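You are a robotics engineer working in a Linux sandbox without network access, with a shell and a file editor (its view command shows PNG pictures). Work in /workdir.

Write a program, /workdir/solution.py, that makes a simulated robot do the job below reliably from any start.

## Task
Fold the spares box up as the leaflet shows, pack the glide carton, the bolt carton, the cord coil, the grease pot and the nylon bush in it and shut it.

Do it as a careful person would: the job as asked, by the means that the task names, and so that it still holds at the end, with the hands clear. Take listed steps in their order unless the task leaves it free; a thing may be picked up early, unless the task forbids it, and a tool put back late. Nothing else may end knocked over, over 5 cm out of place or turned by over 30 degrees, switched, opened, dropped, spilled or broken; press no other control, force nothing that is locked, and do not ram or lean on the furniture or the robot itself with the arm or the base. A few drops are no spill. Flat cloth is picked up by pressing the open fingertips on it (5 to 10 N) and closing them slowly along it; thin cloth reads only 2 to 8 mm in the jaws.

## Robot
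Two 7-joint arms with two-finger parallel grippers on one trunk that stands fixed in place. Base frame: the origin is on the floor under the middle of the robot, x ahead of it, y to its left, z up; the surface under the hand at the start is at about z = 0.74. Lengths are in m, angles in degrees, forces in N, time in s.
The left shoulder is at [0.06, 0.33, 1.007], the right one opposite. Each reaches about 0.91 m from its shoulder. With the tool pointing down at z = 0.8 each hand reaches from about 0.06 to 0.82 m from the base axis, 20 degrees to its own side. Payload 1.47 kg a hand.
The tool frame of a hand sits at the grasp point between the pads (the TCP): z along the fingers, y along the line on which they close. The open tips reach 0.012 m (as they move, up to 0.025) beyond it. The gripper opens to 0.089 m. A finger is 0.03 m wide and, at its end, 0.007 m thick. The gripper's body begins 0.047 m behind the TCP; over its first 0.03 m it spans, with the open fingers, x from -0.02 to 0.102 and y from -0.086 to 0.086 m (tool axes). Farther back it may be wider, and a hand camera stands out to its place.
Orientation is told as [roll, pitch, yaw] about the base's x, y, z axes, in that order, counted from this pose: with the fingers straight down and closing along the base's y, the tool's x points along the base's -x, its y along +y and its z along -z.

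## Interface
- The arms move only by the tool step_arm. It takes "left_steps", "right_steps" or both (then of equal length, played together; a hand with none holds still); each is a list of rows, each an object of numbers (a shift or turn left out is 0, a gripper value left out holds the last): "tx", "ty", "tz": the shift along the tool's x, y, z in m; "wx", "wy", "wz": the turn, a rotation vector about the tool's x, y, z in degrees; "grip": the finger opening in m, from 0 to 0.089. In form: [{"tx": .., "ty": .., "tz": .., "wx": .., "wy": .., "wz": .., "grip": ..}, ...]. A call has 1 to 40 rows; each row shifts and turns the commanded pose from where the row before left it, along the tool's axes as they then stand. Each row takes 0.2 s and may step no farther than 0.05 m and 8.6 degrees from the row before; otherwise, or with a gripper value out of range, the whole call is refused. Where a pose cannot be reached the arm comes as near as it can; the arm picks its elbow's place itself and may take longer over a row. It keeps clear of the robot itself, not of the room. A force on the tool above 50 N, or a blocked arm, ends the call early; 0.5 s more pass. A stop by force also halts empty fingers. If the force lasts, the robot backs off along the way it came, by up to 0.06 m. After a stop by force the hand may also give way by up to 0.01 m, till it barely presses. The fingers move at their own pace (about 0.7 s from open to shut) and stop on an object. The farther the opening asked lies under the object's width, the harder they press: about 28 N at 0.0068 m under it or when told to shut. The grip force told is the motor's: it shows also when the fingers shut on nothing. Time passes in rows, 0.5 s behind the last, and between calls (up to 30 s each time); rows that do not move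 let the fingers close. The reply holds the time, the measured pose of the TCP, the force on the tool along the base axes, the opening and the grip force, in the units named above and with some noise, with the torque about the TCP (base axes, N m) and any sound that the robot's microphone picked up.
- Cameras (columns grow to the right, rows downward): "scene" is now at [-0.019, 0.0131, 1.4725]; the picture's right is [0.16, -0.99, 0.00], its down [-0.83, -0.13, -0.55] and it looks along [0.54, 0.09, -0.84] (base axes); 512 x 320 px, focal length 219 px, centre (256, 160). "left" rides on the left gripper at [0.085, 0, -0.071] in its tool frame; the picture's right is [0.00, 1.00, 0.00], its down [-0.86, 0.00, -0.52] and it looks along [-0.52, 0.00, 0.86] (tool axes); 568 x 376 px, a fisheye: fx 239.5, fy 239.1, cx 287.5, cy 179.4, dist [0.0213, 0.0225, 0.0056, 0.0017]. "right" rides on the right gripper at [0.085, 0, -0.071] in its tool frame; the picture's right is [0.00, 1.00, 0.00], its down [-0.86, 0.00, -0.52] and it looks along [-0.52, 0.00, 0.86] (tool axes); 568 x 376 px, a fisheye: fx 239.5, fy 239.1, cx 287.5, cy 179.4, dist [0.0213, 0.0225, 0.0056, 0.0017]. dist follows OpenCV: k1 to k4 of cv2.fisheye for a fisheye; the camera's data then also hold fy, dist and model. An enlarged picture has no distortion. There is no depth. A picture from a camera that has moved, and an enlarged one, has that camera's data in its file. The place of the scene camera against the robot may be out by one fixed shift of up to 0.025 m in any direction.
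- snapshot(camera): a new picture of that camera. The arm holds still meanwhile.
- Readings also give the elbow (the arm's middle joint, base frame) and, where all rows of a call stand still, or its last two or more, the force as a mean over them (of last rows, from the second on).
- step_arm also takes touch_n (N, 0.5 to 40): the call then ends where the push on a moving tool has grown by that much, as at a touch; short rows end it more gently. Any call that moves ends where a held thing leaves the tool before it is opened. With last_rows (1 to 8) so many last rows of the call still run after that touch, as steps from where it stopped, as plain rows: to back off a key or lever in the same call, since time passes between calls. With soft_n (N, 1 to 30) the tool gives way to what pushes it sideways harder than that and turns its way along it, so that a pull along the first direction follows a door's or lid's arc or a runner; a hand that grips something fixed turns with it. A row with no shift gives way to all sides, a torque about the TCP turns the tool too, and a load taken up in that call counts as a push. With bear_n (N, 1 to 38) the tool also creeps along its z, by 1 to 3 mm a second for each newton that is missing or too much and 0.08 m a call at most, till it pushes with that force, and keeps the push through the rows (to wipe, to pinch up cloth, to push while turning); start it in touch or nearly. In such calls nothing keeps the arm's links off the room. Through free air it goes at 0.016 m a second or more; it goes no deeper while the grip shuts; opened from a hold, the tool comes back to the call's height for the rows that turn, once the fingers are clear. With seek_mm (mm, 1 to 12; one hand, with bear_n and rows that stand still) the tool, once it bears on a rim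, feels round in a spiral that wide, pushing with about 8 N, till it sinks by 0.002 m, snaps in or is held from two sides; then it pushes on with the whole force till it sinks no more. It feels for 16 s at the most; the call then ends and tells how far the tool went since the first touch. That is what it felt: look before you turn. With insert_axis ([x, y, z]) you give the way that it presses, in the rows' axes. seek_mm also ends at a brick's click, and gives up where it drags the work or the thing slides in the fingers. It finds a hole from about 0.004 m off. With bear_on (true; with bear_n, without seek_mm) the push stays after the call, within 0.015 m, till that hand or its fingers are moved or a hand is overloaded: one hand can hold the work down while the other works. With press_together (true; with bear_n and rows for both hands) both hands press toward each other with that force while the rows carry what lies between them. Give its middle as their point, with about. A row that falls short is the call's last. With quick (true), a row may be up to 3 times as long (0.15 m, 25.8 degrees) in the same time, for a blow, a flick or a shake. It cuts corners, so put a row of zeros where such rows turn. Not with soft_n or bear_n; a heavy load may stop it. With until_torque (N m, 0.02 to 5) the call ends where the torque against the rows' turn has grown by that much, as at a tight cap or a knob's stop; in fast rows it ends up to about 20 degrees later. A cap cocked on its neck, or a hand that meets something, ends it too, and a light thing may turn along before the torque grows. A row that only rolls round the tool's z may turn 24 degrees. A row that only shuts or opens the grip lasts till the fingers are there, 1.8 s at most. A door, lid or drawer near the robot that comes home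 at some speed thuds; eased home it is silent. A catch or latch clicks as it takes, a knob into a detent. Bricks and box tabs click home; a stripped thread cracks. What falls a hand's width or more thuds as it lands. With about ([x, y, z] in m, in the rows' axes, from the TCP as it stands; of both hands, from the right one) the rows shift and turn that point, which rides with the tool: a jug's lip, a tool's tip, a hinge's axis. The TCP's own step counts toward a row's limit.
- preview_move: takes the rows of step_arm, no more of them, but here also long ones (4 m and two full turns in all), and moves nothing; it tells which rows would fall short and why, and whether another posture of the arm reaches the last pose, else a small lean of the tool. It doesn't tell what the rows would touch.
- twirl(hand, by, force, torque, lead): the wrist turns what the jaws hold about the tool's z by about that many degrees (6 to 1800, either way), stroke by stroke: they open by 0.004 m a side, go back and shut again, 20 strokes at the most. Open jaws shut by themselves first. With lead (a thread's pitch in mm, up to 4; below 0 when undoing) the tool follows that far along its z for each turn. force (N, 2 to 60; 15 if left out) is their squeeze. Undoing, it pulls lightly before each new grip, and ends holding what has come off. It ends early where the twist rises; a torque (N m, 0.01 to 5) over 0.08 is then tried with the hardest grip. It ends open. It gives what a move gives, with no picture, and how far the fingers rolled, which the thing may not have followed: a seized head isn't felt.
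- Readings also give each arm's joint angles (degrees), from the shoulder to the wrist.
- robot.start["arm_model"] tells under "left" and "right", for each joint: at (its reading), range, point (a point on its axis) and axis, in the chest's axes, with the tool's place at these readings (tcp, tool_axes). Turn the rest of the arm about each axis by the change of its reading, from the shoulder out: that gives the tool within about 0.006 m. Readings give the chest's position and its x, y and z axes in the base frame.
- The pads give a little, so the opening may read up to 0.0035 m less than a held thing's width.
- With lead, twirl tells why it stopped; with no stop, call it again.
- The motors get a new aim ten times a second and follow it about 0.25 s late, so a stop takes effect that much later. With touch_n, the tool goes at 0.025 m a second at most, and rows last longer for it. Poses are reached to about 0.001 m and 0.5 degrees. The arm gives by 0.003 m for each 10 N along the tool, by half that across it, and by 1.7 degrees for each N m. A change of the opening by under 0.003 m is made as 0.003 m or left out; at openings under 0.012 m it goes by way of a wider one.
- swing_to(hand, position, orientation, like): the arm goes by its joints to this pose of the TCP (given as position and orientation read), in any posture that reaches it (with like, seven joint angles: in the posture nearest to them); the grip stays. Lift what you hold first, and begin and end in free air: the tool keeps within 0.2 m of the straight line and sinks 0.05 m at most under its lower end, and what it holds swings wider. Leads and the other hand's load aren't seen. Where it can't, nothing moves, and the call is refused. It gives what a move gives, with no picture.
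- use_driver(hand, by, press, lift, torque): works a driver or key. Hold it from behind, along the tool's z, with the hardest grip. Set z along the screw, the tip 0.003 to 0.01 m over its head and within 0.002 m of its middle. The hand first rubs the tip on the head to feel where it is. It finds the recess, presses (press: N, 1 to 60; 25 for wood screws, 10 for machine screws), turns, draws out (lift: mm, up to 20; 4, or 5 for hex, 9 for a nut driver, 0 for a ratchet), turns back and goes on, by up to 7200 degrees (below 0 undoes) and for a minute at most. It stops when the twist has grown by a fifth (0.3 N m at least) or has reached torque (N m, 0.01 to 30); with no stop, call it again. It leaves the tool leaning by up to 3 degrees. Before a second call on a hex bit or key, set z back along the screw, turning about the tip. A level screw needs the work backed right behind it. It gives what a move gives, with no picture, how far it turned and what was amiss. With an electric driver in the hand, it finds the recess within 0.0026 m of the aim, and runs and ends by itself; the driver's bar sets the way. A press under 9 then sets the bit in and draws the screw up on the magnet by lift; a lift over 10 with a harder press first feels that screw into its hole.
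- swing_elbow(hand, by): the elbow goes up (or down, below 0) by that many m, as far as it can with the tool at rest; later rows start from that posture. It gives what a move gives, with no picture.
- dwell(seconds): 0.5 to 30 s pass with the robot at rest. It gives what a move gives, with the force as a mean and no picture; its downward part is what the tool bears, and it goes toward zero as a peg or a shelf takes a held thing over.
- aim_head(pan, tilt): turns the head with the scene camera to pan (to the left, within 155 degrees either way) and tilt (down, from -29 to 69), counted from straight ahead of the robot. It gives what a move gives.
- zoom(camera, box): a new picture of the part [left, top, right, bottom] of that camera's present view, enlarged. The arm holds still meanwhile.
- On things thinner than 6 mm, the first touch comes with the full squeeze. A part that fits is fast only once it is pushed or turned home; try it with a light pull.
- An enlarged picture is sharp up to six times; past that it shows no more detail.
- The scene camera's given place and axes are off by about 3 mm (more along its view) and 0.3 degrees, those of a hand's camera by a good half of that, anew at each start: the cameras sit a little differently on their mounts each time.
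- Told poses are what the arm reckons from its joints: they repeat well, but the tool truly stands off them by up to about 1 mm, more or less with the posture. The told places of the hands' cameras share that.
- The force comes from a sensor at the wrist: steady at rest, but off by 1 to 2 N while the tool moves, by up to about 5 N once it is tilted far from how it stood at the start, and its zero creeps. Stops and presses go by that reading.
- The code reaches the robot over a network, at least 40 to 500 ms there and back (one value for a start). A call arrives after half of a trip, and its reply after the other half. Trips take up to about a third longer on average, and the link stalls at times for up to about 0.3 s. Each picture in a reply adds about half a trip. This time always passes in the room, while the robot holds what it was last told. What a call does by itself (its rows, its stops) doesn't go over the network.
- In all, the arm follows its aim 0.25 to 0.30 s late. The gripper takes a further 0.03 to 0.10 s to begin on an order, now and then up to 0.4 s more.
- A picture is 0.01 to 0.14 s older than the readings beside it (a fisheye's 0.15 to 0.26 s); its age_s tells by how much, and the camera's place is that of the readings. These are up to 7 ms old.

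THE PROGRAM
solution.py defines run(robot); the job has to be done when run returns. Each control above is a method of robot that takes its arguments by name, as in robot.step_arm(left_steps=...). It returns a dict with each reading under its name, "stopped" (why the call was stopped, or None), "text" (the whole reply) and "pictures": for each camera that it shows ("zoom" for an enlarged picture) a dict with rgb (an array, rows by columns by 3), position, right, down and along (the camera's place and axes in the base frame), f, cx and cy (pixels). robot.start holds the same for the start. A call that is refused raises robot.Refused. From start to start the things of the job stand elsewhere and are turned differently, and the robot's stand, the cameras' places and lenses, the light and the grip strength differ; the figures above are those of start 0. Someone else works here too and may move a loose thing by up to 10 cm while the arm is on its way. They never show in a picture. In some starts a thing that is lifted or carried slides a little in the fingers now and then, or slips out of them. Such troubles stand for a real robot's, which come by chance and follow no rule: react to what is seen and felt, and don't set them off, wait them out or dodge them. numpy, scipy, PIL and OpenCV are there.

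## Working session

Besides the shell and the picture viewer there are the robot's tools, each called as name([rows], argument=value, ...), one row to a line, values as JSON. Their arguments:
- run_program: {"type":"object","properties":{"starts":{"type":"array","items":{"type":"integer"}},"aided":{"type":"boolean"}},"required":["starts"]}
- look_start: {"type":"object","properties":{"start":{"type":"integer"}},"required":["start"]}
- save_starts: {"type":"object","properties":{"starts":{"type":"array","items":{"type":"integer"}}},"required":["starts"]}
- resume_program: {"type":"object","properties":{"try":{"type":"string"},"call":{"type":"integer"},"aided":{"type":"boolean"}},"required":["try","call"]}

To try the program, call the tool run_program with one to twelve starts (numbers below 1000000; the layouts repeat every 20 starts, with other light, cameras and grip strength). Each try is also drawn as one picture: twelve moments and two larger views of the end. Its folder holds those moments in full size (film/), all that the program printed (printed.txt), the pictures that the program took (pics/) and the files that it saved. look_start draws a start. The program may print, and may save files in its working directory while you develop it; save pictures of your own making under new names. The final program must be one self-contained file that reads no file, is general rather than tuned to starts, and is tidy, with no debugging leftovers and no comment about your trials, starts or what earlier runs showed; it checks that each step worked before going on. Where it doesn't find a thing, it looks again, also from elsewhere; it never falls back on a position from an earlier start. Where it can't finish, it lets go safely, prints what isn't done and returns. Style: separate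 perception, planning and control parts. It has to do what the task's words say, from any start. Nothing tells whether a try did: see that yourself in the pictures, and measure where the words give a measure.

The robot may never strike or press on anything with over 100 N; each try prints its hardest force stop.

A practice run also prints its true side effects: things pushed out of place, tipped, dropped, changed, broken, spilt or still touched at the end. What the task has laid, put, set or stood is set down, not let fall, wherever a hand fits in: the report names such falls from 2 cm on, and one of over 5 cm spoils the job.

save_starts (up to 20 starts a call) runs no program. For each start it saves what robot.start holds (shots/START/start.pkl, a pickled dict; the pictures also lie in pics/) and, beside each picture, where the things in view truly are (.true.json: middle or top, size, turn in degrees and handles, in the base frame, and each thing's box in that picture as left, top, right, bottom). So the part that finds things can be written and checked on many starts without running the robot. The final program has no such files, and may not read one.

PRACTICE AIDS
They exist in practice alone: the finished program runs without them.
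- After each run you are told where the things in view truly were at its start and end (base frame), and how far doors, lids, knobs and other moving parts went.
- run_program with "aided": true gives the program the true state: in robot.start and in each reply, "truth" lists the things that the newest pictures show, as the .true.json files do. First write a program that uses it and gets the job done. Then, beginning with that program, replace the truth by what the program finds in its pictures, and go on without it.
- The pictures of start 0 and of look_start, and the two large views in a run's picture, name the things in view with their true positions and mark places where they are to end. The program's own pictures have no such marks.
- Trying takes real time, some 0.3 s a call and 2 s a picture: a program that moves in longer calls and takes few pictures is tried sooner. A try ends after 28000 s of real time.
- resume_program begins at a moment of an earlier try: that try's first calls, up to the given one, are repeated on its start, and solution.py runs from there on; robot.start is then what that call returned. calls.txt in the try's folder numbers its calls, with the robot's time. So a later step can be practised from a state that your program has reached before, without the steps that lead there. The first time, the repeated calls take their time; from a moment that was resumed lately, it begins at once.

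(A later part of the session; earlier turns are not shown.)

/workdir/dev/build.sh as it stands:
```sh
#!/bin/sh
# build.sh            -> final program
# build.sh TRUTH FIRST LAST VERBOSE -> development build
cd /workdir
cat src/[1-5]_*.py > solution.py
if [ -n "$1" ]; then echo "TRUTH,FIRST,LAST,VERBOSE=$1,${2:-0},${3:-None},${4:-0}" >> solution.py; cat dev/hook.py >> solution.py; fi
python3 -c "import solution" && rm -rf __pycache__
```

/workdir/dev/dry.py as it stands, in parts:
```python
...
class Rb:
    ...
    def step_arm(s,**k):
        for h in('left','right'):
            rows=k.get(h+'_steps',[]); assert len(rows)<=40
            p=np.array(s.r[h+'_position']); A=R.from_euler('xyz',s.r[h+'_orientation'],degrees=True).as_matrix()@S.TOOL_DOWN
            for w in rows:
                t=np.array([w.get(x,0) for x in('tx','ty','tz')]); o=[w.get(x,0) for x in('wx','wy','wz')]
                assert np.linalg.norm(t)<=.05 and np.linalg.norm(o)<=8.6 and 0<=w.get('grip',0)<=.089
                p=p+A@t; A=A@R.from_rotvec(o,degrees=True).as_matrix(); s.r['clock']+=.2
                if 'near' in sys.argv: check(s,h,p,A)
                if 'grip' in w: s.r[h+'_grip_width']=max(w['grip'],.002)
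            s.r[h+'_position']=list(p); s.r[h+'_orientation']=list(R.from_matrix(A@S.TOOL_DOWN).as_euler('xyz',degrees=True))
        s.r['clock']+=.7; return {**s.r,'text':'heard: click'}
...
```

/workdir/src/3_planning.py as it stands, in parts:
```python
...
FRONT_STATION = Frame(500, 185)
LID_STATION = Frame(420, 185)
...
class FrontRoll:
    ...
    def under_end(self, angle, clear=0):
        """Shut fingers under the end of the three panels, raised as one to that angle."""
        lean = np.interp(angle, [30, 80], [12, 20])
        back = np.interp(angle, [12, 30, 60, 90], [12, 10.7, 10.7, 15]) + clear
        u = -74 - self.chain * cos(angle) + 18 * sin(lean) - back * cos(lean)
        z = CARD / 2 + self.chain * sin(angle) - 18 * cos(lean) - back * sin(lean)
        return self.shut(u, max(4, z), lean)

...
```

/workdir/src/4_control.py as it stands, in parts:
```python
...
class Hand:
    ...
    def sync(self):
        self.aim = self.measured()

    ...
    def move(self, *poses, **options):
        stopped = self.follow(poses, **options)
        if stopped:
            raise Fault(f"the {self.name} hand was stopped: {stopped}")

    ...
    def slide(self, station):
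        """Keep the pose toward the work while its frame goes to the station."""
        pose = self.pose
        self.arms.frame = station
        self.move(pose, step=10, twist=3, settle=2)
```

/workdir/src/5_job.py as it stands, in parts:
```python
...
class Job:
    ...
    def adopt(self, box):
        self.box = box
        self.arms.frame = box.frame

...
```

```bash
cd /workdir && python3 - <<'EOF'
import sys; sys.path.insert(0,'dev'); from ed import sub
sub(3,"def under_end(self, angle, clear=0):","def under_end(self, angle):")
sub(3,"[12, 10.7, 10.7, 15]) + clear","[12, 10.7, 10.7, 15])")
sub(5,'''        self.adopt(replace(self.box, frame=FRONT_STATION))
        if standing:''','''        self.adopt(replace(self.box, frame=FRONT_STATION))
        grip = right.pose
        if standing:''')
sub(5,'''        right.sync()
        right.slide(LID_STATION)''','''        right.move(grip)
        right.slide(LID_STATION)''')
EOF
sed -i "s/max(w\['grip'\],.002)/max(w['grip'],.007)/" dev/dry.py
sh dev/build.sh 0 0 None 2 && python3 dev/dry.py near | tail -22; sed -n 170,182p runs/051_start10/calls.txt | cut -c1-120
```

```text
16 fold the lid flap lift_edge hand.shift(26 * fold.out, step=5, settle=1)
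22 fold the lid flap raise_panel worker.move(fold.astride(angle), step=10, touch_n=GUARD)
12 fold the lid flap raise_panel worker.move(*fold.bend(angle), step=4, settle=2)
12 fold the lid flap raise_panel worker.move(*fold.unbend())
37 fold the lid flap raise_panel holder.lift_off()
19 fold the lid flap survey self.right.park()
39 fold the left lid wing lift_edge hand.move(*fold.edge_arc(hand.pose), settle=2)
42 fold the left lid wing lift_edge hand.shift(26 * fold.out, step=5, settle=1)
21 fold the left lid wing raise_panel worker.move(*fold.bend(angle), step=4, settle=2)
22 fold the left lid wing raise_panel worker.move(*fold.unbend())
39 fold the right lid wing lift_edge hand.move(*fold.edge_arc(hand.pose), settle=2)
42 fold the right lid wing lift_edge hand.shift(26 * fold.out, step=5, settle=1)
21 fold the right lid wing raise_panel worker.move(*fold.bend(angle), step=4, settle=2)
22 fold the right lid wing raise_panel worker.move(*fold.unbend())
32 pack the spares next_spare self.right.fly(Pose(vec(-45, -10, 130), -180, gap=80), heigh
38 shut the lid tuck_lid right.move(before_flap(-90, 66), step=10)
9 shut the lid tuck_lid right.move(*[before_flap(u, z) for u, z in ((-82, 60), (-74,
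6 shut the lid tuck_lid left.move(*[on_lid(a) for a in (20, 15, 11)], step=2, settle
10 shut the lid tuck_lid right.shift(vec(-25, 0, 2), step=5)
25 shut the lid tuck_lid left.move(on_lid(6), on_lid(2), step=2, settle=2)
23 shut the lid tuck_lid left.shift(30 * Z, step=3)
38 shut the lid tuck_lid right.shift(vec(-10, -60, 60))
170 539.2 s step_arm
171 541.0 s step_arm
172 544.4 s step_arm
173 545.7 s step_arm
174 548.8 s step_arm
175 550.9 s step_arm
176 554.1 s step_arm
177 557.9 s step_arm
178 560.0 s swing_to
179 560.5 s snapshot
180 566.5 s step_arm
181 570.8 s step_arm
182 572.6 s step_arm
```

```bash
cd /workdir && sh dev/build.sh "(420,185,0,{'LS':80,'RS':78,'LFE':95,'RFE':96,'LBE':96,'RBE':101,'FW':45,'WT':52,'IW':20},False)" 5 6 2
```

```text
(no output)
```

resume_program(try="051_start10", call=179, aided=true)

```text
start 10: the program ran to its end; ended at 693 s after 47 calls; force stops 0; side effects: none; picture: runs/055_start10/film.png
truly, at the start (base frame, m): spares box middle [0.514, 0.196, 0.741], turned -92.0 degrees; glide carton middle [0.501, -0.052, 0.759], turned -87.0 degrees; spares box inside top [0.516, 0.196, 0.743], turned -92.0 degrees; bolt carton middle [0.506, -0.145, 0.759], turned -87.0 degrees; cord coil middle [0.589, -0.092, 0.758], turned -87.0 degrees; grease pot middle [0.416, -0.057, 0.759], turned -87.0 degrees; nylon bush middle [0.421, -0.147, 0.759], turned -87.0 degrees; spares box front wall middle [0.416, 0.199, 0.741], turned to -0.0 degrees (shut 90.0, open 0.0); spares box wall top middle [0.389, 0.2, 0.741], turned to -0.0 degrees (shut 90.0, open 0.0); spares box inner wall middle [0.362, 0.201, 0.741], turned to 0.0 degrees (shut 90.0, open 0.0); spares box right front ear middle [0.411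, 0.089, 0.741], turned to -0.0 degrees (shut 90.0, open 0.0); spares box left front ear middle [0.418, 0.31, 0.741], turned to -0.0 degrees (shut 90.0, open 0.0); spares board middle [0.504, -0.097, 0.744], turned -87.0 degrees; spares box right side middle [0.511, 0.086, 0.741], turned to 0.0 degrees (shut 90.0, open 0.0); spares box left side middle [0.517, 0.307, 0.741], turned to 0.0 degrees (shut 90.0, open 0.0); spares box back wall middle [0.613, 0.193, 0.741], turned to -0.0 degrees (shut 90.0, open 0.0)
truly, at the end (base frame, m): spares box middle [0.421, 0.185, 0.742], turned -90.0 degrees; glide carton middle [0.501, -0.052, 0.759], turned -87.0 degrees; spares box inside top [0.422, 0.185, 0.743], turned -90.0 degrees; bolt carton middle [0.506, -0.145, 0.759], turned -87.0 degrees; cord coil middle [0.589, -0.092, 0.758], turned -87.0 degrees; grease pot middle [0.416, -0.057, 0.759], turned -87.0 degrees; nylon bush middle [0.421, -0.147, 0.759], turned -87.0 degrees; spares board middle [0.504, -0.097, 0.744], turned -87.0 degrees; spares box left side middle [0.42, 0.272, 0.766], turned to 89.2 degrees (shut 90.0, open 0.0); spares box right side middle [0.421, 0.099, 0.766], turned to 89.8 degrees (shut 90.0, open 0.0); spares box right back ear middle [0.486, 0.125, 0.766], turned to 100.9 degrees (shut 90.0, open 0.0); spares box left back ear middle [0.488, 0.245, 0.766], turned to 95.9 degrees (shut 90.0, open 0.0); spares box wall top middle [0.35, 0.185, 0.79], turned to 89.2 degrees (shut 90.0, open 0.0); spares box inner wall middle [0.353, 0.185, 0.766], turned to 90.0 degrees (shut 90.0, open 0.0); spares box front wall middle [0.346, 0.185, 0.766], turned to 89.4 degrees (shut 90.0, open 0.0); spares box right lid wing middle [0.615,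 0.085, 0.742], turned to 0.2 degrees (shut 90.0, open 0.0)
truly, parts that move: spares box front wall turns from 90 (shut) to 0 (open) degrees: -0 at the start, -0 to 90.9 on the way, 89.4 at the end; spares box wall top turns from 90 (shut) to 0 (open) degrees: -0 at the start, -0 to 96.6 on the way, 89.2 at the end; spares box inner wall turns from 90 (shut) to 0 (open) degrees: 0 at the start, 0 to 108 on the way, 90 at the end; spares box right front ear turns from 90 (shut) to 0 (open) degrees: -0 at the start, -0 to 100.4 on the way, 89.6 at the end; spares box left front ear turns from 90 (shut) to 0 (open) degrees: -0 at the start, -0 to 101.4 on the way, 89.6 at the end; spares box right side turns from 90 (shut) to 0 (open) degrees: 0 at the start, 0 to 90.2 on the way, 89.8 at the end; spares box left side turns from 90 (shut) to 0 (open) degrees: 0 at the start, 0 to 90 on the way, 89.2 at the end; spares box back wall turns from 90 (shut) to 0 (open) degrees: -0 at the start, -0 to 0.7 on the way, -0 at the end
[roll and lock the front wall] The box is folded, packed and shut.
[roll and lock the front wall] robot time 692.7 calls 47 pics 4 real 209
```

```bash
cd /workdir && cut -c1-130 runs/055_start10/log.txt | head -70
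```

```text
  [2 562s] (418.1,184.6,-0.1) LS80 RS78 LFE95 RFE96 LBE96 RBE101 FW45 WT52 IW20 ag0.88
     truth (420.0,185.3,-0.1) LS80 RS78 LFE95 RFE96 LBE96 RBE101 IW18
* roll and lock the front wall
    mv 4 L[ 1.1 88.5 24.3] F[-0.2 -0.   0. ] w40.0/0N
    mv 5 L[ 0.8 85.4 24.7] F[-0.3 -0.1  0.2] w3.0/25N
    mv 6 L[ 1.1 85.8 24.6] F[-0.2  0.1  0.2] w3.0/25N
  slid L[ 1.1 85.8 24.6] F[-0.2  0.1  0.2] w3.0/25N
    mv 7 L[ 1.  85.8 24.3] F[-0.3  0.3  0.1] w24.1/0N
  grip (24,) L[ 1.  85.8 24.3] F[-0.3  0.3  0.1] w24.1/0N
  [10 584s] (459.8,179.1,-0.3) LS80 RS78 LFE95 RFE96 LBE96 RBE101 FW45 WT52 IW20 ag0.94
     truth (460.8,179.4,-0.3) LS80 RS78 LFE95 RFE95 LBE96 RBE101 FW46 WT51 IW18
    mv 13 R[ 40.9 -89.   13.6] F[-0.3 -0.3  0. ] w40.0/0N
    mv 14 R[ 41.4 -86.   14.7] F[ 0.7 -0.6  3. ] w3.0/24N
    mv 15 R[ 40.6 -86.3  14.7] F[-1.3  0.4  2.9] w3.0/25N
  slid R[ 40.6 -86.3  14.7] F[-1.3  0.4  2.9] w3.0/25N
    mv 18 L[-164.1   20.3   20.6] F[0.2 0.2 0.1] w0.0/23N
    mv 19 L[-150.3   19.7   20.3] F[ 0.   0.1 -0.1] w0.0/23N
    mv 20 R[ 41.3 -86.3  14.5] F[-1.5 -1.8  6.2] w3.0/25N
    mv 21 L[-40.8  20.3  62. ] F[-0.6 -0.6  1.8] w0.0/23N
    mv 22 L[-40.   20.8  54.8] F[-0.5  0.3  0.6] w0.0/23N
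    mv 23 L[-54.2  20.5  38.9] F[-2.6  1.2  0.4] w48.8/2N
    mv 24 L[-63.2  19.9  21.5] F[ 2.6 -0.7  3.3] w21.5/2N
    mv 25 L[-66.4  20.2  10. ] F[2.6 1.  2. ] w19.2/13N
    mv 26 L[-70.   20.2  10.5] F[-2.1  0.6  5.3] w9.2/24N
    mv 27 L[-69.   20.8  14. ] F[-0.7 -0.1 -5.9] w9.2/24N
    mv 28 L[-69.2  20.6  10.7] F[-0.5  1.5  1.6] w9.2/24N
    mv 29 L[-67.9  20.6  12.7] F[ 0.3  0.2 -0.2] w36.3/0N
    mv 30 L[-67.9  19.6  85.4] F[ 0.3  0.5 -0.5] w36.3/0N
    mv 32 L[-68.1  20.2  57.6] F[0.  0.2 0. ] w0.0/20N
    mv 33 L[-67.8  20.4  53.7] F[-0.1 -0.1  0.2] w0.0/20N
   34 ['heard: click, click']
    mv 34 L[-67.3  20.1  51.9] F[-1.7  0.4  5.3] w0.0/22N
    mv 35 L[-66.6  19.8  51.7] F[-3.7  2.1 12.9] w0.0/22N
    mv 36 L[-65.9  19.9  50.8] F[-7.2  3.3 21.8] w0.0/22N
    mv 37 L[-65.8  19.9  50.7] F[-8.2  3.6 23.1] w0.0/22N
    mv 38 L[-65.7  19.8  50.7] F[-7.6  4.4 24.7] w0.0/22N
  push True L[-65.7  19.8  50.7] F[-7.6  4.4 24.7] w0.0/22N
    mv 39 L[-67.9  19.9  79.4] F[-0.2  0.   0.1] w0.0/21N
    mv 41 R[ 40.8 -86.3  14.3] F[ 1.1 -0.4  1.8] w3.0/25N
    mv 42 R[ 40.8 -86.2  14.4] F[-0.4 -0.1 -0.1] w3.0/25N
  slid R[ 40.8 -86.2  14.4] F[-0.4 -0.1 -0.1] w3.0/25N
    mv 43 R[ 41.  -86.2  14.1] F[-0.3 -0.3 -0.3] w24.1/0N
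  grip (24,) R[ 41.  -86.2  14.1] F[-0.3 -0.3 -0.3] w24.1/0N
  [46 686s] (418.3,184.8,0.5) LS90 RS90 LFE90 RFE90 LBE96 RBE101 FW92 WT90 IW90 ag0.97
     truth (421.0,185.2,0.0) LS89 RS90 LFE90 RFE90 LBE96 RBE101 FW89 WT89 IW90
The box is folded, packed and shut.
robot time 692.7 calls 47 pics 4 real 209
```

```bash
cd /workdir && sh dev/build.sh 0 0 None 2 && python3 dev/dry.py | tail -3
```

```text
[shut the lid] The box is folded, packed and shut.
[shut the lid] robot time 841.3000000000427 calls 331 pics 53 real 68
dry clock 841
```

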